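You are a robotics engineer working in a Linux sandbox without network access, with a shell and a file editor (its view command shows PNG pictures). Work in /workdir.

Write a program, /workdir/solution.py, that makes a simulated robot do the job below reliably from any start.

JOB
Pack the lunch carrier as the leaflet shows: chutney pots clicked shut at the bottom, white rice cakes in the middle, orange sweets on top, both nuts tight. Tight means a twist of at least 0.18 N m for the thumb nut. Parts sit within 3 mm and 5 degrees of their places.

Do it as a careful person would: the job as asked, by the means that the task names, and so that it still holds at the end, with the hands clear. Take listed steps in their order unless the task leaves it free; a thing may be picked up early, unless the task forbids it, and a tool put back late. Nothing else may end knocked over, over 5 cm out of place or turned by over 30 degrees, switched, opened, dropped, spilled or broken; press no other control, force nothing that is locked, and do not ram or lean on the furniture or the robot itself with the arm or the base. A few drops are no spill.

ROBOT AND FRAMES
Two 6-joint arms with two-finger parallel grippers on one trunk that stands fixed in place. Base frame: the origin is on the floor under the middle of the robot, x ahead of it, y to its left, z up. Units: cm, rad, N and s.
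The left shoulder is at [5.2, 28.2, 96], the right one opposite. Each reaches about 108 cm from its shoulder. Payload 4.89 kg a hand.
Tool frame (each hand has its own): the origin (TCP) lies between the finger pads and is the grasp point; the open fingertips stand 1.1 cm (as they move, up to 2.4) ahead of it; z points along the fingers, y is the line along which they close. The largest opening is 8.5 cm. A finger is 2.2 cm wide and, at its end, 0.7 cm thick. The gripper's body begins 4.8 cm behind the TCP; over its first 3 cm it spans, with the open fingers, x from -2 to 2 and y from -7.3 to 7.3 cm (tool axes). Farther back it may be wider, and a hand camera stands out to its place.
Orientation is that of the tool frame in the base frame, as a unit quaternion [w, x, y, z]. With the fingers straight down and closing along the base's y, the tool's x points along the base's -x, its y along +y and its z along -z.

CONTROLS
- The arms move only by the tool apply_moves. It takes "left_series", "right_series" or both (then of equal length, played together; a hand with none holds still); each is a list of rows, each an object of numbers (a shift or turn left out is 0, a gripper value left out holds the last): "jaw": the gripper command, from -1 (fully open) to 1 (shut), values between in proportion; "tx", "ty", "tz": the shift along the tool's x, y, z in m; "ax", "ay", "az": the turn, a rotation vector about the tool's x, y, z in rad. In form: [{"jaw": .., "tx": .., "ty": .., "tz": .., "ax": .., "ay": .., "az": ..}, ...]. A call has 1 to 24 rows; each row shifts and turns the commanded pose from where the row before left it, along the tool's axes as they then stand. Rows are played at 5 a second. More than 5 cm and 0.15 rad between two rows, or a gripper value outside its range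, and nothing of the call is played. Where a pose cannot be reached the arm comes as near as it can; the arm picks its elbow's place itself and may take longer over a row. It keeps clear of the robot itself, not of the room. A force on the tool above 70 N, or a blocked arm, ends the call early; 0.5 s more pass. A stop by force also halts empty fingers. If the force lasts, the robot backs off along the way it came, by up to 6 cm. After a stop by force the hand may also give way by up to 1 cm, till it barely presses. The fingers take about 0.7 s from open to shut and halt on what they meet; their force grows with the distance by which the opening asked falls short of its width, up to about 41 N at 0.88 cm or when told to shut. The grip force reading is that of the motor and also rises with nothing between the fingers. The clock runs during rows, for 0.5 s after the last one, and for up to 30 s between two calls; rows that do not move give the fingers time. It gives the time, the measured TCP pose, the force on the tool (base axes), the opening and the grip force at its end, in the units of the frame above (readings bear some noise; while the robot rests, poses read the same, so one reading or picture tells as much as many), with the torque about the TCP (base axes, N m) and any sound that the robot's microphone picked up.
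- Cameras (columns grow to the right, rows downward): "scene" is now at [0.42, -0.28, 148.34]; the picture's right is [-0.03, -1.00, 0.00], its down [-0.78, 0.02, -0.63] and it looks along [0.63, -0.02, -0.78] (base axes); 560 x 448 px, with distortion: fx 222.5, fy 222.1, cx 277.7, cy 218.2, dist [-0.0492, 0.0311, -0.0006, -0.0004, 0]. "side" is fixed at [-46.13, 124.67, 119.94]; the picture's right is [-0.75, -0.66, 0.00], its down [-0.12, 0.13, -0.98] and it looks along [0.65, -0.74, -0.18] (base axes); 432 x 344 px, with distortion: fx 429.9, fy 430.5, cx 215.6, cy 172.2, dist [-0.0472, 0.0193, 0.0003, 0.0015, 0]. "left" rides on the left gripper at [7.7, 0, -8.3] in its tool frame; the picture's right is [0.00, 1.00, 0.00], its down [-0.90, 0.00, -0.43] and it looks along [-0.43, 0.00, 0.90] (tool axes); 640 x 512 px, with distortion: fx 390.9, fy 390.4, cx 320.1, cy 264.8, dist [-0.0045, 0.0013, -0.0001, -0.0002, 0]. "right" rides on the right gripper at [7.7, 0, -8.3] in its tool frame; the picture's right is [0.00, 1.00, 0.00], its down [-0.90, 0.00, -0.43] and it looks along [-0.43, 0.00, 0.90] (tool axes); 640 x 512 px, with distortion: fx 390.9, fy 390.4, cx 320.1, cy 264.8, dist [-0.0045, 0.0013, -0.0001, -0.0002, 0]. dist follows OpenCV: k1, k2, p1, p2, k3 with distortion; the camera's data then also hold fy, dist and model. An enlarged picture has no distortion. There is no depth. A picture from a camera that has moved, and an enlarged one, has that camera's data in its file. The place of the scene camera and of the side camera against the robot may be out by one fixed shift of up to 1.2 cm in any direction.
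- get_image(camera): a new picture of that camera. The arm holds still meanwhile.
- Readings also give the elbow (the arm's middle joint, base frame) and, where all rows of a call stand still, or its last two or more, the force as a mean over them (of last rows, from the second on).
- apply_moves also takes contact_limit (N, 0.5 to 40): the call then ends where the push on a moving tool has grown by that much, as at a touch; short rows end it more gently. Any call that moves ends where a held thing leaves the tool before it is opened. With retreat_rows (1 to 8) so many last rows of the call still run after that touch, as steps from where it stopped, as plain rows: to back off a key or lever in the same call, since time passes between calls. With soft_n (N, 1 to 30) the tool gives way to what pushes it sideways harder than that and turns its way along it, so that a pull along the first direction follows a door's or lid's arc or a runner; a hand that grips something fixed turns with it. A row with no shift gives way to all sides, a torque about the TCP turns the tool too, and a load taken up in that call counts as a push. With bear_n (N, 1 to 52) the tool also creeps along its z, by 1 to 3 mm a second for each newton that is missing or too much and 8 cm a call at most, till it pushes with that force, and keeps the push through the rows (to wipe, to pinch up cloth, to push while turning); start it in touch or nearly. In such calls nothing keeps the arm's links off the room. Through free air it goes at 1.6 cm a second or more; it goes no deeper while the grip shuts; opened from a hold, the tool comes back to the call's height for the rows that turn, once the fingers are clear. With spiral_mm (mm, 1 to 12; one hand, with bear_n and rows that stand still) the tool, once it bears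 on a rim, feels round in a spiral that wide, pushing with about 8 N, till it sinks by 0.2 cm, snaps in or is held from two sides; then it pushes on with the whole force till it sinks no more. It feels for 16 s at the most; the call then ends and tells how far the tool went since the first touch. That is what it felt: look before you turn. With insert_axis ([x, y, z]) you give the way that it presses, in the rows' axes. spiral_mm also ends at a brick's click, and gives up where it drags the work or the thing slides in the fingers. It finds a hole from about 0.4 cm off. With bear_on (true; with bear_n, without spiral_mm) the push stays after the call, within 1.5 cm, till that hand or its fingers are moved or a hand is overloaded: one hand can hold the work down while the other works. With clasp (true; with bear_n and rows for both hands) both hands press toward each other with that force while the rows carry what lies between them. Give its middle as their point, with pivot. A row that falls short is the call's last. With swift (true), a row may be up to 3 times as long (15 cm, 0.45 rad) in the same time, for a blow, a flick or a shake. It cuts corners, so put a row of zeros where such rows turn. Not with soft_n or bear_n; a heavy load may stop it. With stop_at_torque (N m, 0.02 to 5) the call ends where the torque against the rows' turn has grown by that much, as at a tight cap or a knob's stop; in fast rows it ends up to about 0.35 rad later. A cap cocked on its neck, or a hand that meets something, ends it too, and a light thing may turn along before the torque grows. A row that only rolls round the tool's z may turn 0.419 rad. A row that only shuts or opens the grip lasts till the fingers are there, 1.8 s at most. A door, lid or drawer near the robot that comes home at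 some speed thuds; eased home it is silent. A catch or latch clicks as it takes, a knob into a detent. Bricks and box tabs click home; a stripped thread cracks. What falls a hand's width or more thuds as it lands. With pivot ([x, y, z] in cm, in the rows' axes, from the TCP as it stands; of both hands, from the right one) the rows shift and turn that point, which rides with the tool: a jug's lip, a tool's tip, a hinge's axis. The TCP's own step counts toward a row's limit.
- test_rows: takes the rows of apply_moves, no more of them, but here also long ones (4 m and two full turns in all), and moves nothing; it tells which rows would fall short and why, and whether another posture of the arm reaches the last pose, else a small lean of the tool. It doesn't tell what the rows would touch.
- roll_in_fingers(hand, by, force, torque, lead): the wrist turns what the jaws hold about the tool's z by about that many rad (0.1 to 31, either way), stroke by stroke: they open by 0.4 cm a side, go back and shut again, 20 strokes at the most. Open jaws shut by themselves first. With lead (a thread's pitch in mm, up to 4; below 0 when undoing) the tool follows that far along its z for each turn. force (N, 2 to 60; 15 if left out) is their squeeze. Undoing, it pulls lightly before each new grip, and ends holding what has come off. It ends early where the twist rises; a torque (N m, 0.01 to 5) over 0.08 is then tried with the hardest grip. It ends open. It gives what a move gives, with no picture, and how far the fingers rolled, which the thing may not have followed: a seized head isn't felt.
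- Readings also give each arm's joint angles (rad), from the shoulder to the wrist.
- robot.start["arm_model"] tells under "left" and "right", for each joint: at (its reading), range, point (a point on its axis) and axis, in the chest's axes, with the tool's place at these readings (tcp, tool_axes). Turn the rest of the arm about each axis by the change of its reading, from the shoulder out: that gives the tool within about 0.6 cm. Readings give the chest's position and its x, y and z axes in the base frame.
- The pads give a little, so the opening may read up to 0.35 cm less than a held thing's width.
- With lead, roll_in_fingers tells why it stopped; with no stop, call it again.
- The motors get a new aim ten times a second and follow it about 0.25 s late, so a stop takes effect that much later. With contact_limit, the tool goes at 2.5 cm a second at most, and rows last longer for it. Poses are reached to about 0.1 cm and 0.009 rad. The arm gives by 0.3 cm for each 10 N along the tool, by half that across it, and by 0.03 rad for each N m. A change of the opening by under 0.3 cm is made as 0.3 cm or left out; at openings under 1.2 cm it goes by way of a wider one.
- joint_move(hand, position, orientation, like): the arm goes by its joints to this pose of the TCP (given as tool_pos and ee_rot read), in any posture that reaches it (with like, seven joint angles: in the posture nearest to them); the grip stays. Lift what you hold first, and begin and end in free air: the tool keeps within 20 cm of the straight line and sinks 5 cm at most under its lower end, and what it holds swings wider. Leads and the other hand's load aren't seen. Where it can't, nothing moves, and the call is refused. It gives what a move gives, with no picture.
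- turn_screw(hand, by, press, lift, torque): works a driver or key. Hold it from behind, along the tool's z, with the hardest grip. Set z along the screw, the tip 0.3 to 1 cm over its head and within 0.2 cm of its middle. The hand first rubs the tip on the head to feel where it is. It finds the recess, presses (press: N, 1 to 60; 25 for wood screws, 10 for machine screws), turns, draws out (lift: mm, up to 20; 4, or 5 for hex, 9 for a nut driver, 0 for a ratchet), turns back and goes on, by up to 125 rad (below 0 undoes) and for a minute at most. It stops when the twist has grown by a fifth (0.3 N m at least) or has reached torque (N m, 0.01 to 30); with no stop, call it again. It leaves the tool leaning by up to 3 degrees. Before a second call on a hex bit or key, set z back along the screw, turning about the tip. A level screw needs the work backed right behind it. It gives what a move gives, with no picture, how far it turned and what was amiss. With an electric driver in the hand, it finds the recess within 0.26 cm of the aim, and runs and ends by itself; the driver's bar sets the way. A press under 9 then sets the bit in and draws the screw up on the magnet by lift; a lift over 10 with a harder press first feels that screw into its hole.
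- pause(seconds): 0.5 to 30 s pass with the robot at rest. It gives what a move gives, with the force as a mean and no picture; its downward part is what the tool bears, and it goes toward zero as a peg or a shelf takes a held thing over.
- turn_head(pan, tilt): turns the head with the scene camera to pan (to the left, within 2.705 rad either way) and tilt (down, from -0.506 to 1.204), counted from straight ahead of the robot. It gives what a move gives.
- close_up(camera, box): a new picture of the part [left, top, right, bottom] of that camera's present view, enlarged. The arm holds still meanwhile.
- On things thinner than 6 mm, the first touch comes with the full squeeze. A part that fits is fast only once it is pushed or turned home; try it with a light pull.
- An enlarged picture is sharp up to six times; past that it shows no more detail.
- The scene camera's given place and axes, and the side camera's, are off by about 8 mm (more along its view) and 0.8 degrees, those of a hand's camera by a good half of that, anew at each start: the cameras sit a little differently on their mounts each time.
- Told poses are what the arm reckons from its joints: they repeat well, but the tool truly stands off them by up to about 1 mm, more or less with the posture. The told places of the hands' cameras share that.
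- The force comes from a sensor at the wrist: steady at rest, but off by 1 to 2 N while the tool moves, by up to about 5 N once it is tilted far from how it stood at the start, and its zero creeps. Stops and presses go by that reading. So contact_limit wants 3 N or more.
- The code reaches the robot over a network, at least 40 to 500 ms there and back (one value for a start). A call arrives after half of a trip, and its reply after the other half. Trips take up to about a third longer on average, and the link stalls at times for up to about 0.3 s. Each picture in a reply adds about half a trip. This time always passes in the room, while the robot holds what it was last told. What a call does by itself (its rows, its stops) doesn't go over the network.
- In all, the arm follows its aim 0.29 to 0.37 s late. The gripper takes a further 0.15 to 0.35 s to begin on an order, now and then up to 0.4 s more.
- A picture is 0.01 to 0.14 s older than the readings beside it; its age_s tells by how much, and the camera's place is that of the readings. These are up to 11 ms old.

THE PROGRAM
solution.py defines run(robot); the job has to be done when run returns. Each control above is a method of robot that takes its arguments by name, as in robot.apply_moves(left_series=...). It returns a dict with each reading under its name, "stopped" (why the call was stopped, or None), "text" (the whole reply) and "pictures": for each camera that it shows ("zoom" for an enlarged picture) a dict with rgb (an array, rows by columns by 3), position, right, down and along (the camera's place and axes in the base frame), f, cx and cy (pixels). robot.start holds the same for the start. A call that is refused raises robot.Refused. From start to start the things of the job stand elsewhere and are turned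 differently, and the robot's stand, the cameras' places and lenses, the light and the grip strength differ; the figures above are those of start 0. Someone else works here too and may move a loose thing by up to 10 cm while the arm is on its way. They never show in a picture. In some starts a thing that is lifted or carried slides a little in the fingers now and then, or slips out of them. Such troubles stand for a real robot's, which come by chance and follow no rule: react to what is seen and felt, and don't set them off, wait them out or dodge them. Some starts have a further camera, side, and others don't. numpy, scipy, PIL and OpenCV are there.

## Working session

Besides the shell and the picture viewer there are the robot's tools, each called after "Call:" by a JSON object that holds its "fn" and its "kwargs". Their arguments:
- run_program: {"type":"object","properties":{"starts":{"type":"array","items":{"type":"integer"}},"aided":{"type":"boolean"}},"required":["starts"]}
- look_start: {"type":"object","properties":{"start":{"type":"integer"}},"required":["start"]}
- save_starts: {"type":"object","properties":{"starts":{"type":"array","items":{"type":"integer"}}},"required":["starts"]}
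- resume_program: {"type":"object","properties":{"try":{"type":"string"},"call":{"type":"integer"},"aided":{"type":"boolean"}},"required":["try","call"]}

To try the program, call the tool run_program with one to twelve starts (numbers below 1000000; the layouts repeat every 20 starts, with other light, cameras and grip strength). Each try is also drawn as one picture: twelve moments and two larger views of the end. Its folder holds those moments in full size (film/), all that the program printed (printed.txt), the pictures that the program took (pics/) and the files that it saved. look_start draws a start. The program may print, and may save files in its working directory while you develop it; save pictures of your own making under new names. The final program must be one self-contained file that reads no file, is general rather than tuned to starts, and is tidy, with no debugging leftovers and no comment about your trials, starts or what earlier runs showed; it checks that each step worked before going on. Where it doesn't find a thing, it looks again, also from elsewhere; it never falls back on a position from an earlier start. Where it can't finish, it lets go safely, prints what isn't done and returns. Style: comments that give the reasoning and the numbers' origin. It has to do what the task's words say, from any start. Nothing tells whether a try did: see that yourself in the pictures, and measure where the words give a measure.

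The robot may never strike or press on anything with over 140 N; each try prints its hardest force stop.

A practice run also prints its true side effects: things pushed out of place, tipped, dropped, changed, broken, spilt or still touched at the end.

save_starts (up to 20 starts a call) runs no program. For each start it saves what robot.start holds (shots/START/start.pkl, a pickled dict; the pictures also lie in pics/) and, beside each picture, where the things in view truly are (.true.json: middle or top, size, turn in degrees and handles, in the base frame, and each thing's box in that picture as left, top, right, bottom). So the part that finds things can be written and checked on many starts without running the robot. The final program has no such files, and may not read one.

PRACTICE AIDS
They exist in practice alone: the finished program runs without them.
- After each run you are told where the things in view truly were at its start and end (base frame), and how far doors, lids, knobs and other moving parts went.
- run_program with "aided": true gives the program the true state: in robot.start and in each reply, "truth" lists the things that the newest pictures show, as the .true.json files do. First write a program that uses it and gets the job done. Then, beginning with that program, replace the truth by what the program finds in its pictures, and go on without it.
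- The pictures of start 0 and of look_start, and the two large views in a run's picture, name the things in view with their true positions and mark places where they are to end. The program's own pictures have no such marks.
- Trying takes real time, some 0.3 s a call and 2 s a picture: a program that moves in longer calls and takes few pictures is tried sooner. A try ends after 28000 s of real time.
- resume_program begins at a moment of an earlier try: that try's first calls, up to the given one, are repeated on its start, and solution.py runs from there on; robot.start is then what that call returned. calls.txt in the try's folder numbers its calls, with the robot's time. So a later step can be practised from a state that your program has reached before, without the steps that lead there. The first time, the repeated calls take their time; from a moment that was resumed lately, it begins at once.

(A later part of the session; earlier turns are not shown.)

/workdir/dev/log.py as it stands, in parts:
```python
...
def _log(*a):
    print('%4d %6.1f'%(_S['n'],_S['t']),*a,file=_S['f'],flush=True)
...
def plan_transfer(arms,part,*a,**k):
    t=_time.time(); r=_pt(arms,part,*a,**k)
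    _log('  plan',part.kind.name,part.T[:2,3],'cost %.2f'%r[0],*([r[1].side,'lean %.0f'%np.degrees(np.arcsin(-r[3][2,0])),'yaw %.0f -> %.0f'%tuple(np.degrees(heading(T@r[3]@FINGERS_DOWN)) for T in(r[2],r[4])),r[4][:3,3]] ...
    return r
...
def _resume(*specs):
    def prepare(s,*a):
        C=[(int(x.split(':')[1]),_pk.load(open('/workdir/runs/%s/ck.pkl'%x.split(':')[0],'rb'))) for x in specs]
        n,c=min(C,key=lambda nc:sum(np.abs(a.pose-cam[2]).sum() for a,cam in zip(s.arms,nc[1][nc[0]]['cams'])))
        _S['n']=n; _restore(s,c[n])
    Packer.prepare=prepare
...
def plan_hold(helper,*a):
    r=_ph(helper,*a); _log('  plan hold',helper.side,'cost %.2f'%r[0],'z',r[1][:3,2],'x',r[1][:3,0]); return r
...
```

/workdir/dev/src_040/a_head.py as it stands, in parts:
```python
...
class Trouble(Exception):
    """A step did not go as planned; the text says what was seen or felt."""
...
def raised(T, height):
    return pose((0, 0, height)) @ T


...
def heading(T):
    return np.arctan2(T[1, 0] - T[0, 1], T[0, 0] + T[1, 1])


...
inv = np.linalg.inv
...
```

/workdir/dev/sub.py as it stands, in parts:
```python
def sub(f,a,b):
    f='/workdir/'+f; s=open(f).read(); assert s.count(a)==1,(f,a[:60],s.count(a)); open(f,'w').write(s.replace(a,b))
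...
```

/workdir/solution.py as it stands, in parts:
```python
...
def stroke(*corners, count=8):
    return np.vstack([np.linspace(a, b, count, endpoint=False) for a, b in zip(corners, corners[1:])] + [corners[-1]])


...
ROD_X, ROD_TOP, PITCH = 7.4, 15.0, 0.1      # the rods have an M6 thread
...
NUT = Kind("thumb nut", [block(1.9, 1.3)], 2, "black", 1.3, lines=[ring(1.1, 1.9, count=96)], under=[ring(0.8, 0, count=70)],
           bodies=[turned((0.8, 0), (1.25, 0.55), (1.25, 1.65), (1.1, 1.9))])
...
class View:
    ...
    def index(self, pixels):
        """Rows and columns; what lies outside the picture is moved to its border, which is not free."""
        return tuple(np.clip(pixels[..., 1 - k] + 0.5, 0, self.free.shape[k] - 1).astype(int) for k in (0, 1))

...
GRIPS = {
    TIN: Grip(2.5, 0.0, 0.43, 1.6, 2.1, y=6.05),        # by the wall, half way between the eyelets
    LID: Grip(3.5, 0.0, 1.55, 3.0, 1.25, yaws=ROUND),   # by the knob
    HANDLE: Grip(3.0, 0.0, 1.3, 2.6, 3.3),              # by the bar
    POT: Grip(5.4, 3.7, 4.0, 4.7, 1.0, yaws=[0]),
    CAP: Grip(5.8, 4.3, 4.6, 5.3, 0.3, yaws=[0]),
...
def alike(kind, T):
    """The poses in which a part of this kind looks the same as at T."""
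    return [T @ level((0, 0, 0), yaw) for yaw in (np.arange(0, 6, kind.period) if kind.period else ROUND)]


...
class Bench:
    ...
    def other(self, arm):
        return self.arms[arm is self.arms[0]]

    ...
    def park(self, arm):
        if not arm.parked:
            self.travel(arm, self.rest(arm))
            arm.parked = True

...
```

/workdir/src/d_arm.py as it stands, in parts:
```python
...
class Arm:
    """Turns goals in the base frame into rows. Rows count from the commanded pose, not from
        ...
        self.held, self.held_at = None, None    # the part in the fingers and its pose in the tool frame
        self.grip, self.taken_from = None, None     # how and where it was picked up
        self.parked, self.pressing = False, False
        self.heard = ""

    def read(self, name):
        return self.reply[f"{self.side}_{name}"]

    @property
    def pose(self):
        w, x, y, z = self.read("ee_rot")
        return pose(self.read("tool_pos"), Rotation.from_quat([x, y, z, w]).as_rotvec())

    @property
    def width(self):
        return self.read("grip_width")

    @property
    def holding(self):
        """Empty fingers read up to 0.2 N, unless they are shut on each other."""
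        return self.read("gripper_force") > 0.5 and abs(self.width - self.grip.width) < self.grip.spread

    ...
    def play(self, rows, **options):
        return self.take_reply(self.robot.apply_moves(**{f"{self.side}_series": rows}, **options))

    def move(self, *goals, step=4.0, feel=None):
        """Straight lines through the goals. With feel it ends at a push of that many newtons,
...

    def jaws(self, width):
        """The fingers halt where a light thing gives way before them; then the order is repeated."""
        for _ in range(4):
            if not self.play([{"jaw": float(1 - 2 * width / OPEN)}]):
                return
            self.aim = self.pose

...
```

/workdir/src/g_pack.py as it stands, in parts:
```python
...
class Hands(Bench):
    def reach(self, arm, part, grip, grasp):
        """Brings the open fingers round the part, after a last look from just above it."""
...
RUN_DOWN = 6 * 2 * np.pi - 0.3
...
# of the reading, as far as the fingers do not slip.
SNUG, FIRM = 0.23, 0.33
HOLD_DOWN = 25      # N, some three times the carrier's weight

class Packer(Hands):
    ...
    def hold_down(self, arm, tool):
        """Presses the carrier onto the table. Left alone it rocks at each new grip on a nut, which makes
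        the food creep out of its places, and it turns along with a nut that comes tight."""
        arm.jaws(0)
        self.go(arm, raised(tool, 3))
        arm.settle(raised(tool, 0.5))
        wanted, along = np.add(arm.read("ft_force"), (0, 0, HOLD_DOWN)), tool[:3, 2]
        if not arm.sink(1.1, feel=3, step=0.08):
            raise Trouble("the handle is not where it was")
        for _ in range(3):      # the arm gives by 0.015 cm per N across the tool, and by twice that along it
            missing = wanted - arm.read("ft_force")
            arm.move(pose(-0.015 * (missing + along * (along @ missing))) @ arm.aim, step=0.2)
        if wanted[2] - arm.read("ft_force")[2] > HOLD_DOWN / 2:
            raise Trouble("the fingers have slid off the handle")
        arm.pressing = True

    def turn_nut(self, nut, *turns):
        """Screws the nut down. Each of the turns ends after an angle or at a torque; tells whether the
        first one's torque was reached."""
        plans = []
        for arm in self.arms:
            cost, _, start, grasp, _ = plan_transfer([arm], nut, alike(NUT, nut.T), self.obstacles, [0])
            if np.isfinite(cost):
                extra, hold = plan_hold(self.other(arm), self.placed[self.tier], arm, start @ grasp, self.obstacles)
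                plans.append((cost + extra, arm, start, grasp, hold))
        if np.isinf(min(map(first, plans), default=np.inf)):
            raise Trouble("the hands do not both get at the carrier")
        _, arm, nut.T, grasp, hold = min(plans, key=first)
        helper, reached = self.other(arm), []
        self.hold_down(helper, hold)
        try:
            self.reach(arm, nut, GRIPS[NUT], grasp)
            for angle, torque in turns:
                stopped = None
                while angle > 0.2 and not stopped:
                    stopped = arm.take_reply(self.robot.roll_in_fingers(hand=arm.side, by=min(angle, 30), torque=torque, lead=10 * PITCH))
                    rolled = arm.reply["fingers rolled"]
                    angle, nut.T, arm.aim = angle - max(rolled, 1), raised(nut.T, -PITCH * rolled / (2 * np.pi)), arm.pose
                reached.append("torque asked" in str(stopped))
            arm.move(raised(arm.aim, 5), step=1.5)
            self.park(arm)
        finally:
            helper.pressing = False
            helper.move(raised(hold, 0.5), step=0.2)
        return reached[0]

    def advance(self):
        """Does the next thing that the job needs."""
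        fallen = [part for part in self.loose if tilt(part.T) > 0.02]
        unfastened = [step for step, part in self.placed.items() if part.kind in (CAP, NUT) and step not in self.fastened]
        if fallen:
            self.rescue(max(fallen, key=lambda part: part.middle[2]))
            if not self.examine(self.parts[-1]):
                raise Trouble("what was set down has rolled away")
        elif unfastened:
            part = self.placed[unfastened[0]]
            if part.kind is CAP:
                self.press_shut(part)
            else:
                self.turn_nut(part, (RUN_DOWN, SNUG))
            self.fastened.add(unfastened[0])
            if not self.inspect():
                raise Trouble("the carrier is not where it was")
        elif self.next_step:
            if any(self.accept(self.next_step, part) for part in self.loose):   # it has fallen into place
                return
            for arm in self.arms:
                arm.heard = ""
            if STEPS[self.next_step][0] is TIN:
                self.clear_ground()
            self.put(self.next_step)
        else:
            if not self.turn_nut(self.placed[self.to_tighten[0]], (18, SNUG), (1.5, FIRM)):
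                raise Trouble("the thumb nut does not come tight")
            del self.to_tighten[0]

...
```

```bash
cd /workdir && cp -r src dev/src_043 && cat > /tmp/e.py <<'E'
import sys; sys.path.insert(0,'dev')
from sub import sub,cut
sub('src/d_arm.py','''    def jaws(self, width):''','''    def twist(self, angle, step=0.4, **limit):
        """Turns the hand about its own axis; tells whether a torque has stopped it."""
        count, before = int(abs(angle) / step) + 1, self.pose
        stopped = self.play([{"az": float(angle / count)}] * count, **limit)
        if stopped and "torque" not in stopped:
            self.aim = self.pose
            raise Trouble(stopped)
        self.aim = self.aim @ pose(turn=(0, 0, heading(inv(before) @ self.pose) if stopped else angle))
        return bool(stopped)

    def jaws(self, width):''')
sub('src/d_arm.py','''    @property
    def holding(self):''','''    @property
    def force(self):
        return np.array(self.read("ft_force"))

    @property
    def holding(self):''')
g='src/g_pack.py'
sub(g,'''np.add(arm.read("ft_force"), (0, 0, HOLD_DOWN))''','''arm.force + (0, 0, HOLD_DOWN)''')
sub(g,'''wanted - arm.read("ft_force")''','''wanted - arm.force''')
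sub(g,'''arm.read("ft_force")[2] >''','''arm.force[2] >''')
s=open(g).read()
a=s.index('    def turn_nut('); z=s.index('    def advance(')
s=s[:a]+'''    def stroke(self, arm, nut, angle, torque):
        """Grips the nut, turns it up to the angle or the torque, lets go and turns back; tells whether the
        torque was reached. The hand follows the nut down, and gives way to the rod's sideways push."""
        start, push = arm.aim, -arm.force
        arm.jaws(0 if torque > HOME else arm.grip.width - 0.2)
        if not arm.holding:
            raise Trouble("the fingers missed the thumb nut")
        push += arm.force
        reached = arm.twist(angle, 0.03 if torque > HOME else 0.3, stop_at_torque=torque)
        push += arm.force
        arm.jaws(arm.grip.loose)
        push -= arm.force
        turned = heading(inv(start) @ arm.aim)
        arm.twist(-turned)
        shift = pose((*0.006 * push[:2], -PITCH * turned / (2 * np.pi)))
        nut.T = shift @ nut.T
        arm.move(shift @ arm.aim)
        return reached

    def run_down(self, arm, nut):
        for left in np.arange(RUN_DOWN, 0, -STROKE):
            if self.stroke(arm, nut, min(left, STROKE), HOME):
                return

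    def tighten(self, arm, nut):
        self.run_down(arm, nut)
        if not any(self.stroke(arm, nut, 0.7, SNUG) for _ in range(6)):
            raise Trouble("the thumb nut does not come tight")
        self.stroke(arm, nut, 0.7, FIRM)

    def turn_nut(self, nut, turn):
        """One hand holds the carrier down while the other does the turning."""
        plans = []
        for arm in self.arms:
            cost, _, start, grasp, _ = plan_transfer([arm], nut, alike(NUT, nut.T), self.obstacles, [0])
            if np.isfinite(cost):
                extra, hold = plan_hold(self.other(arm), self.placed[self.tier], arm, start @ grasp, self.obstacles)
                plans.append((cost + extra, arm, start, grasp, hold))
        if np.isinf(min(map(first, plans), default=np.inf)):
            raise Trouble("the hands do not both get at the carrier")
        _, arm, nut.T, grasp, hold = min(plans, key=first)
        helper, arm.grip = self.other(arm), GRIPS[NUT]
        self.hold_down(helper, hold)
        try:
            self.reach(arm, nut, arm.grip, grasp)
            arm.jaws(arm.grip.loose)
            arm.twist(-STROKE / 2)
            turn(arm, nut)
            arm.move(raised(arm.aim, 5), step=1.5)
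            self.park(arm)
        finally:
            helper.pressing = False
            helper.move(raised(hold, 0.5), step=0.2)

'''+s[z:]
open(g,'w').write(s)
sub(g,'self.turn_nut(part, (RUN_DOWN, SNUG))','self.turn_nut(part, self.run_down)')
sub(g,'''            if not self.turn_nut(self.placed[self.to_tighten[0]], (18, SNUG), (1.5, FIRM)):
                raise Trouble("the thumb nut does not come tight")
''','''            self.turn_nut(self.placed[self.to_tighten[0]], self.tighten)
''')
sub(g,'''SNUG, FIRM = 0.23, 0.33
''','''HOME, SNUG, FIRM = 0.12, 0.23, 0.33
STROKE = 2 * np.pi / 3
''')
E
python3 /tmp/e.py && cat src/a_head.py | sed -n 1,70p && sed -n 120,140p dev/log.py && cat dev/build.sh && cat > /tmp/x.py <<'E'
_resume('040_start26:545','040_start31:549')
_tw=Arm.twist
def _twist(s,angle,*a,**k):
    m0=s.read('moment')[2]; b=s.pose; r=_tw(s,angle,*a,**k)
    if k:
        _log('TW asked %.2f did %.2f Mz %.2f->%.2f'%(angle,heading(inv(b)@s.pose),m0,s.read('moment')[2]),k,'aim',s.aim[:3,3],'other',s.reply[('left' if s.side=='right' else 'right')+'_ft_force'],[l for l in s.reply['text'].split('\n') if not l.startswith(('left_','right_','chest','head','time'))])
    return r
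Arm.twist=_twist
_st=Packer.stroke
def _true(s,arm,nut):
    r=s.robot.get_image(camera=arm.side); T=[t for t in r['truth'] if t['name']=='thumb nut']
    t=min(T,key=lambda t:np.linalg.norm(t['centre']-nut.middle)); F=[(t['centre'],t['yaw']) for t in r['truth'] if t['name']=='carrier frame']
    return t['centre'],t['yaw'],F
def _stroke(s,arm,nut,angle,torque):
    r=_st(s,arm,nut,angle,torque); _log('TRUE',*_true(s,arm,nut))
    if torque==FIRM:
        o=['open %.2f'%arm.read('moment')[2]]; arm.jaws(0); o.append('shut %.2f y%d'%(arm.read('moment')[2],_true(s,arm,nut)[1]))
        for d in [0.02]*8:
            _tw(arm,d); o.append('%.2f y%d'%(arm.read('moment')[2],_true(s,arm,nut)[1]))
        arm.jaws(3.4); _log('PROBE',' | '.join(o),'open %.2f'%arm.read('moment')[2],_true(s,arm,nut))
    return r
Packer.stroke=_stroke
E
dev/build.sh /tmp/x.py && python3 -c "import ast;ast.parse(open('solution.py').read())"
```

```text
"""Packs a three-tier lunch carrier in the order of its leaflet.

Lengths are in cm, angles in rad, forces in N. A pose is a 4 x 4 matrix in the base frame.
"""
import functools
import itertools

import cv2
import numpy as np
from scipy.spatial.transform import Rotation


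class Trouble(Exception):
    """A step did not go as planned; the text says what was seen or felt."""


# ---------------------------------------------------------------- poses

def pose(position=(0, 0, 0), turn=(0, 0, 0)):
    T = np.eye(4)
    T[:3, :3] = cv2.Rodrigues(np.array(turn, float))[0]
    T[:3, 3] = position
    return T


def level(position, yaw=0.0):
    return pose(position, (0, 0, yaw))


def raised(T, height):
    return pose((0, 0, height)) @ T


def carry(T, points):
    return np.asarray(points, float) @ T[:3, :3].T + T[:3, 3]


def heading(T):
    return np.arctan2(T[1, 0] - T[0, 1], T[0, 0] + T[1, 1])


def tilt(T):
    return np.arccos(np.clip(T[2, 2], -1, 1))


def turn_of(T):
    return Rotation.from_matrix(T[:3, :3]).as_rotvec()


def apart(A, B):
    """The distance between two poses, seen from above."""
    return np.linalg.norm(A[:2, 3] - B[:2, 3])


def wrap(angle, period=2 * np.pi):
    return (angle + period / 2) % period - period / 2


def plan_grid(middle, reach, z, cell):
    """Level points round middle; rows run along y and columns along x."""
    steps = np.arange(-int(reach / cell), int(reach / cell) + 1) * cell
    x, y = np.meshgrid(middle[0] + steps, middle[1] + steps)
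    return np.dstack([x, y, np.full_like(x, z)])


def unit(vectors):
    return vectors / (np.linalg.norm(vectors, axis=-1, keepdims=True) + 1e-12)


def first(items):
def _pack(s):
    r=_pa(s)
    if 'truth' in s.robot.start and len(s.placed)>12:
        T=[]; a=s.arms[1]; c=carry(s.placed[0].T,(0,0,6))
        for yaw,lean in ((-.7,.44),(.3,.44),(1.3,.44),(.3,-.44)):
            v=s.view(a,c,36,yaw,lean)
            for tr in (v.truth,s.robot.get_image(camera='scene')['truth'] if lean<0 else []):
                T=[u for u in T if not any(u['name']==t['name'] and np.linalg.norm(np.subtract(u['centre'],t['centre']))<1.5 for t in tr)]+list(tr)
        print('END',_report(T))
    return r
Packer.pack=_pack
_run=run
def run(robot):
    _S['f']=open('log.txt','w'); t=_time.time()
    try: _run(_Spy(robot))
    except Trouble as e: print('TROUBLE',e)
    finally:
        _pk.dump(_S['fits'],open('fits.pkl','wb')); _log('real %.0f s'%(_time.time()-t))
#!/bin/bash
cd /workdir; cat src/*.py > solution.py
if [ "$1" != final ]; then cat dev/log.py >> solution.py; [ -n "$1" ] && cat "$1" >> solution.py; fi
python3 -c "import solution"
```

Call:
{"fn": "resume_program", "kwargs": {"try": "040_start31", "call": 549, "aided": true}}

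```text
start 31: the program ran to its end; ended at 1775 s after 533 calls; force stops 0; side effects: none; picture: runs/044_start31/film.png
truly, at the start (base frame, cm): carrier frame middle [76.4, 0.5, 81.5], turned -49.0 degrees; lunch tin middle [65.1, -11.8, 76.2], turned 129.0 degrees; lunch tin middle [47.6, 2.4, 76.2], turned -67.0 degrees; lunch tin middle [61.8, 14.4, 76.2], turned -49.0 degrees; carrier lid middle [106.3, -11.2, 75.2], turned -41.0 degrees; carrier handle middle [79.3, 13.7, 76.6], turned -47.0 degrees; chutney pot middle [76.4, -23.9, 75.7], turned 136.0 degrees; rice cake middle [82.2, -29.3, 75.6], turned 136.0 degrees; sweet ball middle [87.9, -34.8, 76.0], turned 136.0 degrees; chutney pot middle [83.4, -15.9, 75.7], turned -54.0 degrees; rice cake middle [88.4, -24.8, 75.6], turned -58.0 degrees; sweet ball middle [96.0, -27.9, 76.0], turned -31.0 degrees; pot lid middle [86.6, -8.3, 74.6], turned 139.0 degrees; thumb nut middle [63.7, 28.2, 74.9], turned 99.0 degrees; pot lid middle [94.2, -4.1, 74.6], turned 21.0 degrees; thumb nut middle [68.1, 22.7, 74.9], turned 124.0 degrees
truly, at the end (base frame, cm): carrier frame middle [76.5, 0.5, 81.5], turned -50.0 degrees; lunch tin middle [76.5, 0.5, 76.8], turned 130.0 degrees; lunch tin middle [76.4, 0.5, 85.0], turned -50.0 degrees; lunch tin middle [76.5, 0.4, 80.9], turned -50.0 degrees; carrier lid middle [76.5, 0.4, 88.0], turned -50.0 degrees; carrier handle middle [76.6, 0.4, 90.2], turned -51.0 degrees; thumb nut middle [71.7, 6.1, 88.9], turned 163.0 degrees; thumb nut middle [81.2, -5.2, 88.9], turned -162.0 degrees; light switch rocker middle [73.2, 51.9, 119.3], turned to 7.0 degrees (shut -7.0, open 7.0)
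truly, parts that move: light switch rocker turns from -7 (shut) to 7 (open) degrees: 7 at the start, 7 to 7 on the way, 7 at the end; kettle lid turns from 0 (shut) to 82 (open) degrees: -0 at the start, -0 to -0 on the way, -0 at the end
904 thumb nut does not come tight.
1081 END tin 0.00 tin 0.10 tin 0.10 lid 0.10 handle 0.15 nut 0.10 nut 0.08
1082 The carrier is packed.
```

```bash
cd /workdir && L=runs/044_start31/log.txt; sed -n 5,28p $L | cut -c1-250; echo ...; grep -E "TW|TRUE|PROBE|TURN_NUT|TROUBLE" $L | sed -e "s/{'stop_at_torque': //" -e 's/asked//' | awk '/TW/{printf "%s",substr($0,1,125); next} {print " " substr($0,12,400)}' | sed -n '4,200p' | awk 'NR%3==0 || !/did 2\.(09|1)/' | cut -c1-330
```

```text
 550  971.2      apply l  [43.91, 44.16, 110.19] F [0.9, 0.9, -0.5] Mz 0.0 w 0.0 g 19.2  
 556  985.3      apply l {'contact_limit': 3} [74.53, 2.66, 94.94] F [0.4, 0.8, -0.1] Mz -0.06 w 0.0 g 23.7  the force on the tool changed by as much as was as
 560  990.8      apply r  [44.16, -43.37, 110.17] F [0.5, -0.3, -0.2] Mz -0.02 w 4.04 g 0.0  
 562  994.8   fit reach thumb nut q 0.86 moved [0.01 0.   0.  ] [ 0.  0. -0.] err [-0.08  0.06  0.06] tilt 0
 566 1001.1      apply r {'contact_limit': 5} [81.25, -5.03, 91.95] F [1.1, -0.5, 0.6] Mz 0.0 w 4.04 g 0.1  
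 567 1002.4      apply r  [81.21, -5.02, 91.9] F [0.9, -0.3, 0.1] Mz 0.01 w 3.44 g 0.1  
 569 1005.2      apply r  [81.22, -5.02, 91.97] F [-1.6, -0.7, 2.0] Mz 0.01 w 2.6 g 18.0  
 570 1007.3      apply r {'stop_at_torque': 0.12} [81.21, -5.02, 91.94] F [3.2, -0.3, 0.2] Mz 0.03 w 2.6 g 17.9  
 570 1007.3 TW asked 2.09 did 2.10 Mz 0.01->0.03 {'stop_at_torque': 0.12} aim [81.5  -5.15 91.87] other [-0.6, 1.7, 16.8] ["right joints allow a turn about the tool's z of: [0.698, -5.236]"]
 571 1008.6      apply r  [81.24, -5.0, 91.94] F [0.5, -0.6, 0.0] Mz 0.0 w 3.4 g 0.0  
 574 1011.6 TRUE [81.3, -5.1, 89.5] -104.0 [([76.4, 0.5, 81.5], -49.0)]
 575 1012.8      apply r  [81.2, -5.03, 91.91] F [-1.5, -1.0, 0.7] Mz -0.04 w 2.6 g 17.8  
 576 1015.1      apply r {'stop_at_torque': 0.12} [81.21, -5.03, 91.86] F [2.8, -0.2, 0.1] Mz 0.01 w 2.6 g 17.8  
 576 1015.1 TW asked 2.09 did 2.10 Mz -0.04->0.01 {'stop_at_torque': 0.12} aim [81.5  -5.15 91.83] other [-0.1, 1.2, 16.2] ["right joints allow a turn about the tool's z of: [0.698, -5.236]"]
 577 1016.8      apply r  [81.18, -5.02, 91.9] F [0.6, -0.3, -0.3] Mz -0.02 w 3.4 g 0.1  
 580 1019.9 TRUE [81.3, -5.1, 89.5] 136.0 [([76.4, 0.5, 81.5], -49.0)]
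 581 1021.1      apply r  [81.2, -5.06, 91.85] F [-1.7, -1.3, 0.2] Mz -0.01 w 2.6 g 17.6  
 582 1023.2      apply r {'stop_at_torque': 0.12} [81.22, -5.03, 91.82] F [2.5, -0.2, 0.2] Mz 0.03 w 2.6 g 18.0  
 582 1023.2 TW asked 2.09 did 2.10 Mz -0.01->0.03 {'stop_at_torque': 0.12} aim [81.5  -5.16 91.8 ] other [-0.3, 1.1, 16.6] ["right joints allow a turn about the tool's z of: [0.698, -5.236]"]
 583 1024.5      apply r  [81.18, -5.03, 91.86] F [0.8, -0.2, 0.1] Mz 0.0 w 3.4 g 0.1  
 586 1027.5 TRUE [81.3, -5.1, 89.4] 16.0 [([76.4, 0.5, 81.5], -49.0)]
 587 1029.1      apply r  [81.26, -5.04, 91.79] F [2.4, -0.5, 0.2] Mz -0.02 w 2.6 g 17.5  
 588 1031.6      apply r {'stop_at_torque': 0.12} [81.21, -5.07, 91.77] F [2.1, -3.4, 0.6] Mz 0.03 w 2.56 g 17.7  
 588 1031.6 TW asked 2.09 did 2.10 Mz -0.02->0.03 {'stop_at_torque': 0.12} aim [81.5  -5.16 91.77] other [-0.3, 1.4, 16.7] ["right joints allow a turn about the tool's z of: [0.698, -5.236]"]
...
 594 1039.6 TW  2.09 did 2.10 Mz -0.01->0.01 0.12} aim [81.52 -5.18 91.73] other [0.0, 1.2, 16.6] ["right joints allow a turn  TRUE [81.3, -5.1, 89.4] 137.0 [([76.4, 0.5, 81.5], -49.0)]
 612 1065.0 TW  2.09 did 2.10 Mz -0.02->0.02 0.12} aim [81.53 -5.2  91.63] other [0.2, 1.0, 16.4] ["right joints allow a turn  TRUE [81.3, -5.1, 89.3] 138.0 [([76.4, 0.5, 81.5], -49.0)]
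 630 1090.0 TW  2.09 did 2.09 Mz -0.02->-0.02 0.12} aim [81.48 -5.18 91.53] other [-0.1, 0.7, 16.9] ["right joints allow a tu  TRUE [81.3, -5.1, 89.2] 138.0 [([76.4, 0.5, 81.5], -49.0)]
 648 1114.0 TW  2.09 did 2.09 Mz 0.01->0.02 0.12} aim [81.51 -5.18 91.43] other [0.0, 0.7, 16.6] ["right joints allow a turn   TRUE [81.3, -5.1, 89.1] 139.0 [([76.4, 0.5, 81.5], -49.0)]
 666 1138.1 TW  2.09 did 2.09 Mz -0.03->-0.01 0.12} aim [81.51 -5.18 91.33] other [-0.2, 1.1, 16.9] ["right joints allow a tu  TRUE [81.3, -5.1, 89.0] 139.0 [([76.4, 0.5, 81.5], -49.0)]
 672 1145.6 TW  1.79 did 1.79 Mz 0.00->0.01 0.12} aim [81.51 -5.18 91.3 ] other [0.0, 0.7, 16.8] ["right joints allow a turn   TRUE [81.3, -5.1, 88.9] 41.0 [([76.4, 0.5, 81.5], -49.0)]
  TURN_NUT thumb nut
 731 1244.2 TW  2.09 did 2.10 Mz -0.02->0.01 0.12} aim [71.8   6.35 91.79] other [1.1, -0.7, 20.3] ["left joints allow a turn  TRUE [71.5, 6.1, 89.5] -68.0 [([76.4, 0.5, 81.5], -49.0)]
 749 1266.9 TW  2.09 did 2.10 Mz -0.03->0.02 0.12} aim [71.8   6.35 91.69] other [0.9, -0.5, 20.3] ["left joints allow a turn  TRUE [71.5, 6.1, 89.4] -65.0 [([76.4, 0.5, 81.5], -49.0)]
 767 1290.3 TW  2.09 did 2.09 Mz -0.02->0.00 0.12} aim [71.83  6.35 91.59] other [1.3, 0.2, 19.9] ["left joints allow a turn   TRUE [71.5, 6.1, 89.3] -63.0 [([76.4, 0.5, 81.5], -49.0)]
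 785 1314.6 TW  2.09 did 2.10 Mz -0.02->-0.03 0.12} aim [71.82  6.37 91.49] other [1.0, 0.0, 19.5] ["left joints allow a turn  TRUE [71.5, 6.1, 89.2] -62.0 [([76.4, 0.5, 81.5], -49.0)]
 803 1337.9 TW  2.09 did 2.09 Mz 0.00->0.01 0.12} aim [71.81  6.36 91.39] other [0.6, 0.3, 19.9] ["left joints allow a turn a  TRUE [71.5, 6.1, 89.1] -61.0 [([76.4, 0.5, 81.5], -49.0)]
 821 1362.1 TW  2.09 did 2.10 Mz 0.01->0.00 0.12} aim [71.82  6.37 91.29] other [0.6, 0.4, 19.7] ["left joints allow a turn a  TRUE [71.5, 6.1, 89.0] -62.0 [([76.4, 0.5, 81.5], -49.0)]
 833 1378.2 TW  1.79 did 1.78 Mz 0.02->-0.05 0.12} aim [71.83  6.36 91.22] other [0.7, 0.6, 1.7] ["left joints allow a turn a  TRUE [71.5, 6.1, 88.9] 84.0 [([76.4, 0.5, 81.5], -49.0)]
  TURN_NUT thumb nut
 863 1427.3 TW  2.09 did 0.21 Mz -0.01->-0.02 0.12} aim [71.77  6.37 91.02] other [1.8, -0.2, 1.5] ["left joints allow a turn  TRUE [71.6, 6.1, 88.9] 95.0 [([76.4, 0.5, 81.5], -49.0)]
 869 1437.7 TW  0.70 did 0.69 Mz -0.01->0.02 0.23} aim [71.75  6.38 91.02] other [0.7, -0.2, 1.1] ["left joints allow a turn   TRUE [71.6, 6.1, 88.9] 55.0 [([76.4, 0.5, 81.5], -49.0)]
 875 1448.3 TW  0.70 did 0.69 Mz -0.01->0.04 0.23} aim [71.75  6.38 91.01] other [0.8, 0.0, 1.4] ["left joints allow a turn a  TRUE [71.6, 6.1, 88.9] 16.0 [([76.4, 0.5, 81.5], -49.0)]
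 881 1458.7 TW  0.70 did 0.70 Mz -0.01->0.07 0.23} aim [71.76  6.38 91.  ] other [0.7, -0.3, 1.1] ["left joints allow a turn   TRUE [71.6, 6.1, 88.9] -24.0 [([76.4, 0.5, 81.5], -49.0)]
 887 1469.8 TW  0.70 did 0.70 Mz 0.01->0.08 0.23} aim [71.76  6.38 90.99] other [0.6, 0.2, 0.5] ["left joints allow a turn ab  TRUE [71.6, 6.1, 88.9] -64.0 [([76.4, 0.5, 81.5], -49.0)]
 893 1482.0 TW  0.70 did 0.69 Mz -0.04->0.12 0.23} aim [71.76  6.39 90.98] other [0.8, 0.1, 0.7] ["left joints allow a turn a  TRUE [71.6, 6.1, 88.9] -104.0 [([76.4, 0.5, 81.5], -49.0)]
 899 1494.2 TW  0.70 did 0.70 Mz 0.01->0.12 0.23} aim [71.76  6.39 90.96] other [1.0, 0.2, 0.5] ["left joints allow a turn ab  TRUE [71.6, 6.1, 88.9] -143.0 [([76.4, 0.5, 81.5], -49.0)]
  !! TROUBLE in turn_nut the thumb nut does not come tight
  TURN_NUT thumb nut
 948 1584.3 TW  2.09 did 0.25 Mz 0.00->-0.12 0.12} aim [71.78  6.38 90.95] other [1.7, -0.2, -0.1] ["left joints allow a turn  TRUE [71.6, 6.2, 88.9] -140.0 [([76.4, 0.6, 81.5], -49.0)]
 954 1593.4 TW  0.70 did 0.26 Mz -0.02->0.00 0.23} aim [71.74  6.4  90.95] other [1.8, -0.1, 0.1] ["left joints allow a turn   TRUE [71.6, 6.2, 88.9] -155.0 [([76.4, 0.6, 81.5], -49.0)]
 960 1604.1 TW  0.70 did 0.69 Mz 0.02->0.18 0.33} aim [71.74  6.4  90.94] other [1.4, 0.0, -0.2] ["left joints allow a turn a  TRUE [71.6, 6.2, 88.9] 167.0 [([76.4, 0.6, 81.5], -49.0)]
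  PROBE open -0.01 | shut 0.00 y167 | 0.11 y166 | 0.14 y164 | 0.13 y163 | 0.15 y162 | 0.15 y161 | 0.17 y160 | 0.16 y159 | 0.17 y158 open 0.00 ([71.6, 6.2, 88.9], 158.0, [([76.4, 0.6, 81.5], -49.0)])
  TURN_NUT thumb nut
1007 1663.7 TW  2.09 did 0.79 Mz 0.01->-0.11 0.12} aim [81.43 -5.18 90.72] other [0.9, 0.9, 1.4] ["right joints allow a turn   TRUE [81.3, -5.0, 88.9] 17.0 [([76.4, 0.6, 81.5], -49.0)]
1013 1675.2 TW  0.70 did 0.70 Mz 0.00->0.07 0.23} aim [81.43 -5.22 90.71] other [0.4, 1.1, 0.5] ["right joints allow a turn a  TRUE [81.3, -5.1, 88.9] -23.0 [([76.4, 0.5, 81.5], -49.0)]
1019 1686.2 TW  0.70 did 0.70 Mz -0.02->0.11 0.23} aim [81.42 -5.2  90.7 ] other [-0.1, -0.1, 1.8] ["right joints allow a tur  TRUE [81.3, -5.1, 88.9] -63.0 [([76.5, 0.5, 81.5], -49.0)]
1025 1698.6 TW  0.70 did 0.69 Mz -0.02->0.10 0.23} aim [81.41 -5.2  90.68] other [0.4, 0.1, 1.9] ["right joints allow a turn   TRUE [81.3, -5.1, 88.9] -103.0 [([76.5, 0.5, 81.5], -49.0)]
1031 1710.7 TW  0.70 did 0.70 Mz 0.00->0.13 0.23} aim [81.4  -5.21 90.67] other [0.6, -0.2, 2.1] ["right joints allow a turn   TRUE [81.3, -5.1, 88.9] -142.0 [([76.5, 0.5, 81.5], -49.0)]
1037 1720.7 TW  0.70 did 0.39 Mz -0.02->-0.10 0.23} aim [81.38 -5.19 90.66] other [0.8, 0.4, 0.5] ["right joints allow a turn  TRUE [81.3, -5.1, 88.9] -163.0 [([76.5, 0.5, 81.5], -50.0)]
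1043 1728.1 TW  0.70 did 0.13 Mz 0.00->-0.10 0.33} aim [81.38 -5.2  90.66] other [0.1, 0.8, -0.5] ["right joints allow a turn  TRUE [81.3, -5.2, 88.9] -162.0 [([76.5, 0.5, 81.5], -50.0)]
  PROBE open -0.01 | shut -0.03 y-162 | 0.11 y-163 | 0.26 y-164 | 0.26 y-164 | 0.24 y-164 | 0.22 y-164 | 0.25 y-164 | 0.28 y-164 | 0.36 y-164 open -0.01 ([81.2, -5.2, 88.9], -164.0, [([76.5, 0.5, 81.5], -50.0)])
```

```bash
cd /workdir && cat dev/nuts.py; L=runs/044_start31/log.txt; grep -E "^ *(82[6-9]|83[0-6]|86[0-9]|94[5-9]|95[0-9]|960|100[5-9]|103[5-9]|104[0-4]) " $L | grep -v -E "TW|plan" | cut -c1-190; grep -E "^ *(833|1037) .*TW" $L | cut -c100-; grep -c crack $L; ls runs/040_start21 runs/042_start31 | head -30
```

```text
import pickle,sys,numpy as np
for run in sys.argv[1:]:
    H=[]
    for f in pickle.load(open(run+'/fits.pkl','rb')):
        v=f['views'][-1]
        for t in v[4] or []:
            if t['name']=='thumb nut' and 85<t['centre'][2]<89.7:
                h=[h for h in H if np.linalg.norm(np.subtract(h[0],t['centre']))<2] or (H.append([t['centre']]) or H[-1:]); e=int(t['yaw'])
                if len(h[0])==1 or h[0][-1][1]!=e: h[0].append((v[0][:3],e))
    print(run,*[' '.join('%s:%d'%e for e in h[1:])+' = %.2f |'%np.radians(2160+(h[1][1]-h[-1][1]+180)%360-180) for h in H])
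 826 1367.6      apply l  [71.52, 6.09, 91.38] F [1.2, 0.0, -0.4] Mz 0.0 w 2.52 g 3.3  
 827 1370.3      apply l {'stop_at_torque': 0.12} [71.54, 6.1, 91.36] F [-2.0, 1.0, -0.1] Mz -0.02 w 2.52 g 18.4  
 828 1371.6      apply l  [71.5, 6.1, 91.4] F [0.3, 1.0, -0.1] Mz -0.01 w 3.44 g 0.0  
 831 1374.6 TRUE [71.5, 6.1, 89.0] 178.0 [([76.4, 0.5, 81.5], -49.0)]
 832 1376.0      apply l  [71.52, 6.09, 91.42] F [0.3, 0.9, 0.1] Mz 0.02 w 2.52 g 5.1  
 833 1378.2      apply l {'stop_at_torque': 0.12} [71.56, 6.13, 91.38] F [0.8, 1.0, -0.2] Mz -0.05 w 2.56 g 19.9  the torque grew by the amount asked; the commanded
 834 1379.5      apply l  [71.56, 6.13, 91.39] F [0.4, 0.8, -0.3] Mz -0.02 w 3.4 g 0.0  
 860 1423.9      apply l  [71.53, 6.16, 91.42] F [0.7, 0.5, -0.3] Mz -0.01 w 3.4 g 0.1  
 862 1426.3      apply l  [71.51, 6.1, 91.37] F [-1.6, 1.2, -0.1] Mz -0.01 w 2.52 g 18.5  
 863 1427.3      apply l {'stop_at_torque': 0.12} [71.55, 6.11, 91.4] F [-1.0, 1.6, -0.5] Mz -0.02 w 2.6 g 19.6  the torque grew by the amount asked; the commanded
 864 1428.6      apply l  [71.65, 6.1, 91.28] F [0.5, 0.8, -0.3] Mz 0.0 w 3.4 g 0.1  
 867 1430.6 TRUE [71.6, 6.1, 88.9] 95.0 [([76.4, 0.5, 81.5], -49.0)]
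 868 1432.2      apply l  [71.62, 6.12, 91.3] F [0.3, 1.3, -0.1] Mz -0.01 w 2.56 g 32.1  
 869 1437.7      apply l {'stop_at_torque': 0.23} [71.62, 6.08, 91.29] F [0.6, 1.0, -0.4] Mz 0.02 w 2.56 g 33.4  
 945 1580.3      apply l  [71.57, 6.07, 91.45] F [0.7, 0.4, 0.6] Mz -0.02 w 3.4 g 0.1  
 947 1583.2      apply l  [71.56, 6.14, 91.47] F [1.2, 3.4, 1.4] Mz 0.0 w 2.6 g 17.8  
 948 1584.3      apply l {'stop_at_torque': 0.12} [71.35, 6.17, 91.55] F [-5.4, 2.1, 3.4] Mz -0.12 w 2.56 g 16.4  the torque grew by the amount asked; the commanded
 949 1586.0      apply l  [71.34, 6.17, 91.55] F [1.2, 0.9, -0.1] Mz -0.01 w 3.44 g 0.0  
 952 1588.0 TRUE [71.6, 6.2, 88.9] -140.0 [([76.4, 0.6, 81.5], -49.0)]
 953 1589.6      apply l  [71.54, 6.16, 91.49] F [0.7, 0.3, 0.5] Mz -0.02 w 2.6 g 32.6  
 954 1593.4      apply l {'stop_at_torque': 0.23} [71.55, 6.17, 91.48] F [0.5, 0.6, 0.1] Mz 0.0 w 2.6 g 32.5  the torque grew by the amount asked; the commanded
 955 1594.7      apply l  [71.55, 6.17, 91.48] F [0.4, 0.6, -0.3] Mz -0.01 w 3.44 g 0.0  
 958 1596.8 TRUE [71.6, 6.2, 88.9] -155.0 [([76.4, 0.6, 81.5], -49.0)]
 959 1598.2      apply l  [71.55, 6.16, 91.49] F [0.6, 0.5, -0.1] Mz 0.02 w 2.52 g 32.8  
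 960 1604.1      apply l {'stop_at_torque': 0.33} [71.55, 6.18, 91.49] F [0.9, 1.0, -0.3] Mz 0.18 w 2.52 g 32.7  
1006 1662.0      apply r  [81.27, -5.05, 91.59] F [0.9, -6.4, 1.0] Mz 0.01 w 2.52 g 3.5  
1007 1663.7      apply r {'stop_at_torque': 0.12} [81.32, -5.15, 91.6] F [0.2, 0.1, 0.1] Mz -0.11 w 2.56 g 17.0  the torque grew by the amount asked; the commanded
1008 1665.0      apply r  [81.32, -5.15, 91.59] F [0.2, -0.4, 0.1] Mz -0.01 w 3.44 g 0.1  
1035 1713.9 TRUE [81.3, -5.1, 88.9] -142.0 [([76.5, 0.5, 81.5], -49.0)]
1036 1715.5      apply r  [81.36, -5.11, 91.56] F [0.7, -1.7, 0.1] Mz -0.02 w 2.6 g 32.4  
1037 1720.7      apply r {'stop_at_torque': 0.23} [81.35, -5.15, 91.56] F [0.2, -0.4, 0.1] Mz -0.1 w 2.6 g 33.1  the torque grew by the amount asked; the commanded
1038 1722.0      apply r  [81.35, -5.15, 91.55] F [0.3, -0.4, 0.6] Mz -0.03 w 3.44 g 0.1  
1041 1724.0 TRUE [81.3, -5.1, 88.9] -163.0 [([76.5, 0.5, 81.5], -50.0)]
1042 1725.4      apply r  [81.34, -5.12, 91.56] F [0.9, 1.3, 0.5] Mz 0.0 w 2.56 g 33.0  
1043 1728.1      apply r {'stop_at_torque': 0.33} [81.43, -5.14, 91.58] F [1.3, -0.4, -0.2] Mz -0.1 w 2.52 g 32.7  the torque grew by the amount asked; the commanded
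1044 1729.4      apply r  [81.43, -5.14, 91.58] F [0.7, -0.3, -0.5] Mz -0.01 w 3.4 g 0.0  
other [0.7, 0.6, 1.7] ["left joints allow a turn about the tool's z of: [1.745, -4.189]", 'stopped in row 6 (left hand): the torque grew by the amount asked; the commanded pose is now the measured one']
 other [0.8, 0.4, 0.5] ["right joints allow a turn about the tool's z of: [2.443, -3.491]", 'stopped in row 15 (right hand): the torque grew by the amount asked; the commanded pose is now the measured one']
0
runs/040_start21:
calls.txt
ck.pkl
film.png
fits.pkl
log.txt
printed.txt
solution.py

runs/042_start31:
calls.txt
ck.pkl
film
film.png
fits.pkl
log.txt
pics
printed.txt
solution.py
```

```bash
cd /workdir && grep -l -E "stop_at_torque" runs/*/log.txt runs/*/printed.txt runs/*/solution.py 2>/dev/null | head -20; grep -h -o -E "'torque': [0-9.]+" runs/*/log.txt runs/*/printed.txt | sort | uniq -c; grep -l -E "'torque': 0\.[4-9]" runs/*/log.txt runs/*/printed.txt; python3 dev/nuts.py runs/040* runs/042* runs/044* | cut -c1-250
```

```text
runs/032_start3/log.txt
runs/033_start3/log.txt
runs/035_start3/log.txt
runs/044_start31/log.txt
runs/015_start0/solution.py
runs/016_start0/solution.py
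runs/017_start0/solution.py
runs/018_start0/solution.py
runs/019_start0/solution.py
runs/020_start0/solution.py
runs/021_start0/solution.py
runs/022_start0/solution.py
runs/023_start0/solution.py
runs/024_start0/solution.py
runs/025_start0/solution.py
runs/026_start0/solution.py
runs/027_start1/solution.py
runs/027_start11/solution.py
runs/027_start15/solution.py
runs/027_start17/solution.py
    204 'torque': 0.23
     33 'torque': 0.25
     52 'torque': 0.33
runs/040_start21 600:-31 614:-8 658:-9 679:-45 = 37.94 | 644:-13 658:3 670:-40 687:-46 = 38.28 |
runs/040_start22 551:9 565:21 748:-2 = 37.89 | 713:70 727:82 739:47 756:38 = 38.26 |
runs/040_start23 503:-28 516:-14 575:-42 = 37.94 | 543:-8 556:12 568:-32 584:-41 = 38.28 |
runs/040_start24 514:-100 528:-76 585:-111 = 37.89 | 552:48 566:71 578:21 592:15 = 38.28 |
runs/040_start26 492:168 505:-168 = 37.28 | 532:143 545:161 = 37.38 | 557:-159 577:-83 590:-99 = 36.65 | 557:30 577:54 590:40 599:-19 = 38.55 |
runs/040_start27 531:25 545:47 574:48 609:13 = 37.91 | 574:119 588:138 599:97 619:82 = 38.34 |
runs/040_start30 472:-170 486:-153 513:-152 525:-153 545:175 = 37.96 | 513:-21 525:-4 536:-45 554:-51 = 38.22 |
runs/040_start31 549:16 563:33 618:32 626:-7 636:-8 = 38.12 | 593:49 607:72 618:28 636:11 = 38.36 |
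runs/040_start32 551:72 565:96 624:57 = 37.96 | 592:140 605:156 617:119 633:109 = 38.24 |
runs/040_start33 590:-36 604:-19 664:-49 = 37.93 | 631:143 645:163 655:124 673:107 = 38.33 |
runs/040_start34 543:7 557:23 620:-3 = 37.87 | 585:-34 599:-15 611:-58 627:-66 = 38.26 |
runs/040_start35 475:83 489:106 529:107 548:69 = 37.94 | 515:40 529:51 539:15 557:11 = 38.21 |
runs/042_start31 562:16 575:32 661:33 = 37.40 | 603:54 628:75 661:41 = 37.93 |
runs/044_start31 562:16 682:41 926:42 941:43 999:56 = 37.00 | 710:51 843:84 926:-142 999:163 = 35.74 |
```

```bash
cd /workdir && for r in 032 033 035; do echo $r; grep -E "stop_at_torque|roll_|PROBE|TRUE|probe" runs/${r}_start3/log.txt | cut -c1-175 | tail -24; done; grep -n -B3 -A14 "stop_at_torque" runs/035_start3/solution.py | tail -40 | cut -c1-240
```

```text
032
 485  917.7      apply l {'stop_at_torque': 0.12} [71.98, -9.93, 91.95] F [0.8, 0.1, 2.1] Mz 0.02 w 2.52 g 23.1  
 495  936.2      apply l {'stop_at_torque': 0.12} [72.02, -9.92, 91.81] F [0.9, 0.1, -0.4] Mz -0.03 w 2.55 g 23.4  
 505  954.3      apply l {'stop_at_torque': 0.12} [72.04, -9.95, 91.72] F [0.8, -0.8, -0.4] Mz 0.0 w 2.6 g 23.8  
 515  972.1      apply l {'stop_at_torque': 0.12} [72.02, -9.94, 91.72] F [1.4, -0.7, 1.9] Mz -0.03 w 2.6 g 24.2  
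 525  990.0      apply l {'stop_at_torque': 0.12} [72.07, -9.96, 91.79] F [1.3, -0.4, 2.4] Mz 0.02 w 2.55 g 22.7  
 535 1007.5      apply l {'stop_at_torque': 0.12} [72.0, -9.95, 91.82] F [0.8, 0.4, 0.0] Mz -0.02 w 2.52 g 19.4  
 588 1107.0      apply l {'stop_at_torque': 0.12} [61.62, 0.61, 91.9] F [0.5, 0.2, 2.9] Mz 0.03 w 2.6 g 23.4  
 598 1123.7      apply l {'stop_at_torque': 0.12} [61.61, 0.63, 91.77] F [0.9, 0.3, 2.4] Mz 0.0 w 2.52 g 23.0  
 608 1140.7      apply l {'stop_at_torque': 0.12} [61.73, 0.67, 91.73] F [3.1, 2.9, 1.8] Mz 0.02 w 2.52 g 23.4  
 617 1156.6      apply l {'stop_at_torque': 0.12} [61.62, 0.69, 91.68] F [-0.6, 2.9, 1.3] Mz 0.02 w 2.52 g 22.7  
 627 1174.7      apply l {'stop_at_torque': 0.12} [61.67, 0.67, 91.79] F [1.4, -0.6, 2.2] Mz 0.03 w 2.55 g 22.4  
 637 1192.4      apply l {'stop_at_torque': 0.12} [61.72, 0.75, 91.81] F [0.6, 0.3, 3.0] Mz 0.01 w 2.6 g 22.7  
 650 1253.9      roll_ l {'by': 18, 'torque': 0.25, 'lead': 1.0} [61.7, 0.76, 91.38] F [0.4, 0.0, -0.3] Mz -0.02 w 3.84 g 0.1 6.667 the twist at the wrist rose to the torque a
 658 1303.0      roll_ l {'by': 18, 'torque': 0.25, 'lead': 1.0} [72.04, -9.94, 91.35] F [0.3, -0.4, -0.1] Mz 0.0 w 3.84 g 0.1 5.428 the twist at the wrist rose to the torque 
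 667 1329.3      roll_ l {'by': 18, 'torque': 0.25, 'lead': 1.0} [61.74, 0.77, 91.4] F [0.3, -0.5, 0.2] Mz 0.0 w 3.84 g 0.0  the twist at the wrist rose to the torque asked fo
033
 656 1224.9      apply l {'stop_at_torque': 0.04} [61.73, 0.83, 91.47] F [0.7, -0.4, -0.4] Mz -0.01 w 2.55 g 40.2  the torque grew by the amount asked; the commanded
 755 1339.5      apply l {'stop_at_torque': 0.04} [71.96, -9.87, 91.52] F [0.9, -0.7, -0.2] Mz -0.02 w 2.55 g 40.2  the torque grew by the amount asked; the commanded
 842 1442.3      apply l {'stop_at_torque': 0.04} [61.68, 0.83, 91.47] F [0.6, -0.4, 0.5] Mz -0.01 w 2.6 g 39.6  the torque grew by the amount asked; the commanded
035
 475  966.5      roll_ l {'by': 30, 'lead': 1.0} [71.92, -9.91, 91.74] F [0.8, 0.0, 0.0] Mz 0.0 w 3.84 g 0.0 17.977 
 476 1030.3      roll_ l {'by': 14.023, 'lead': 1.0} [71.95, -9.98, 91.46] F [0.7, 0.4, -0.4] Mz 0.0 w 3.84 g 0.1 14.032 
 518 1173.9      roll_ l {'by': 30, 'lead': 1.0} [61.61, 0.79, 91.84] F [0.9, -0.5, -0.1] Mz -0.01 w 3.84 g 0.1 17.977 
 519 1237.9      roll_ l {'by': 14.023, 'lead': 1.0} [61.63, 0.8, 91.59] F [0.9, -0.1, 0.0] Mz -0.02 w 3.84 g 0.0 14.032 
 536 1270.6      apply l {'stop_at_torque': 0.3} [61.62, 0.77, 91.39] F [0.6, -0.3, 0.1] Mz -0.01 w 2.55 g 40.2  
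 538 1276.8      apply l {'stop_at_torque': 0.3} [61.62, 0.8, 91.38] F [0.5, -0.5, 0.0] Mz -0.02 w 2.55 g 39.7  
 545 1290.1      apply l {'stop_at_torque': 0.3} [61.6, 0.8, 91.41] F [0.2, 0.5, 0.1] Mz 0.05 w 2.52 g 40.5  
 547 1294.0      apply l {'stop_at_torque': 0.3} [61.6, 0.82, 91.4] F [0.8, 0.3, 0.0] Mz -0.07 w 2.52 g 40.3  the torque grew by the amount asked; the commanded
 572 1350.0      apply l {'stop_at_torque': 0.3} [71.82, -9.94, 91.43] F [0.8, -0.2, -0.4] Mz 0.06 w 2.52 g 39.7  
 574 1356.2      apply l {'stop_at_torque': 0.3} [71.84, -9.96, 91.39] F [-0.1, -0.7, -3.0] Mz 0.0 w 2.52 g 39.7  
 581 1370.8      apply l {'stop_at_torque': 0.3} [71.84, -9.9, 91.42] F [0.7, 0.0, 0.3] Mz -0.2 w 2.6 g 39.7  the torque grew by the amount asked; the commanded
 603 1421.6      apply l {'stop_at_torque': 0.3} [61.66, 0.84, 91.43] F [0.7, -0.2, 0.0] Mz -0.3 w 2.52 g 40.1  the torque grew by the amount asked; the commanded
 627 1477.2      apply l {'stop_at_torque': 0.3} [71.75, -9.95, 91.44] F [0.3, -0.4, 0.6] Mz -0.21 w 2.6 g 40.3  the torque grew by the amount asked; the commanded
 659 1539.6      apply l {'stop_at_torque': 0.3} [61.65, 0.89, 91.41] F [0.4, -0.6, -0.1] Mz -0.27 w 2.52 g 39.7  the torque grew by the amount asked; the commanded
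1634-                for c,p in r['pictures'].items(): p['n']='%03d_%s'%(_S['n'],c); p['truth']=r.get('truth')
1635-            h='left' if 'left_series' in k or k.get('hand')=='left' else 'right'
1636-            rows=k.get(h+'_series',[{}])
1637:            if h+'_tool_pos' in r and (r['stopped'] or r.get('heard') or 'jaw' in rows[0] or 'contact_limit' in k or name!='apply_moves' or 'bear_n' in k or 'stop_at_torque' in k):
1638-                _log('    ',name[:5],h[0],{a:b for a,b in k.items() if 'series' not in a and a!='hand'} or '',r[h+'_tool_pos'],'F',r[h+'_ft_force'],'Mz',r[h+'_moment'][2],'w',r[h+'_grip_width'],'g',r[h+'_gripper_force'],r.get('heard') 
1639-            return r
1640-        return call
1641-_vi=View.__init__
1642-def _vinit(s,picture,*a,**k):
1643-    _vi(s,picture,*a,**k); s.n=picture.get('n'); s.truth=picture.get('truth')
1644-View.__init__=_vinit
1645-def _err(part,truth):
1646-    T=[t for t in truth or [] if t['name']==_N.get(part.kind.name,part.kind.name)]
1647-    if not T: return ''
1648-    c=carry(part.T,(0,0,part.kind.height/2)); t=min(T,key=lambda t:np.linalg.norm(t['centre']-c))
1649-    return 'err %s tilt %s'%(c-t['centre'],t['tilt'])+(' yaw %.1f'%np.degrees(wrap(heading(part.T)-np.radians(t['yaw']),np.pi)) if part.kind.period else '')
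1650-def _record(part,T0,q,freedom,by,views,others):
1651-    _S['fits'].append(dict(kind=part.kind.name,look=([n for n in('standing','held','fallen') if getattr(part.kind,n) is part.look]+['standing'])[0],T0=T0,T=part.T,q=q,freedom=freedom,by=by,views=[(v.n,v.camera.mount,v.camera.table_tint
--
1758-    for k in range(4):
1759-        arm.roll(-s.room_to_roll(arm,nut,-1)); room=s.room_to_roll(arm,nut,1); show('free'); arm.jaws(0); show('grip')
1760-        for j in range(2):
1761:            st=arm.play([{'az':.1,'tz':LEAD*.1/100}]*20,stop_at_torque=.3); arm.aim=arm.pose; show('turn%d'%bool(st))
1762-            if st: break
1763-        else:
1764-            arm.jaws(3.4); continue
1765-        break
1766-    for k in range(12):
1767-        if arm.read('moment')[2]>.27: break
1768-        arm.roll(0.08); show('step')
1769-    arm.take_reply(s.robot.pause(seconds=3)); show('wait')
1770-    arm.jaws(3.4); show('open')
1771-    arm.take_reply(s.robot.pause(seconds=20)); show('wait')
1772-    arm.move(raised(arm.aim, 5), step=1.5)
1773-Packer.tighten=tighten
```

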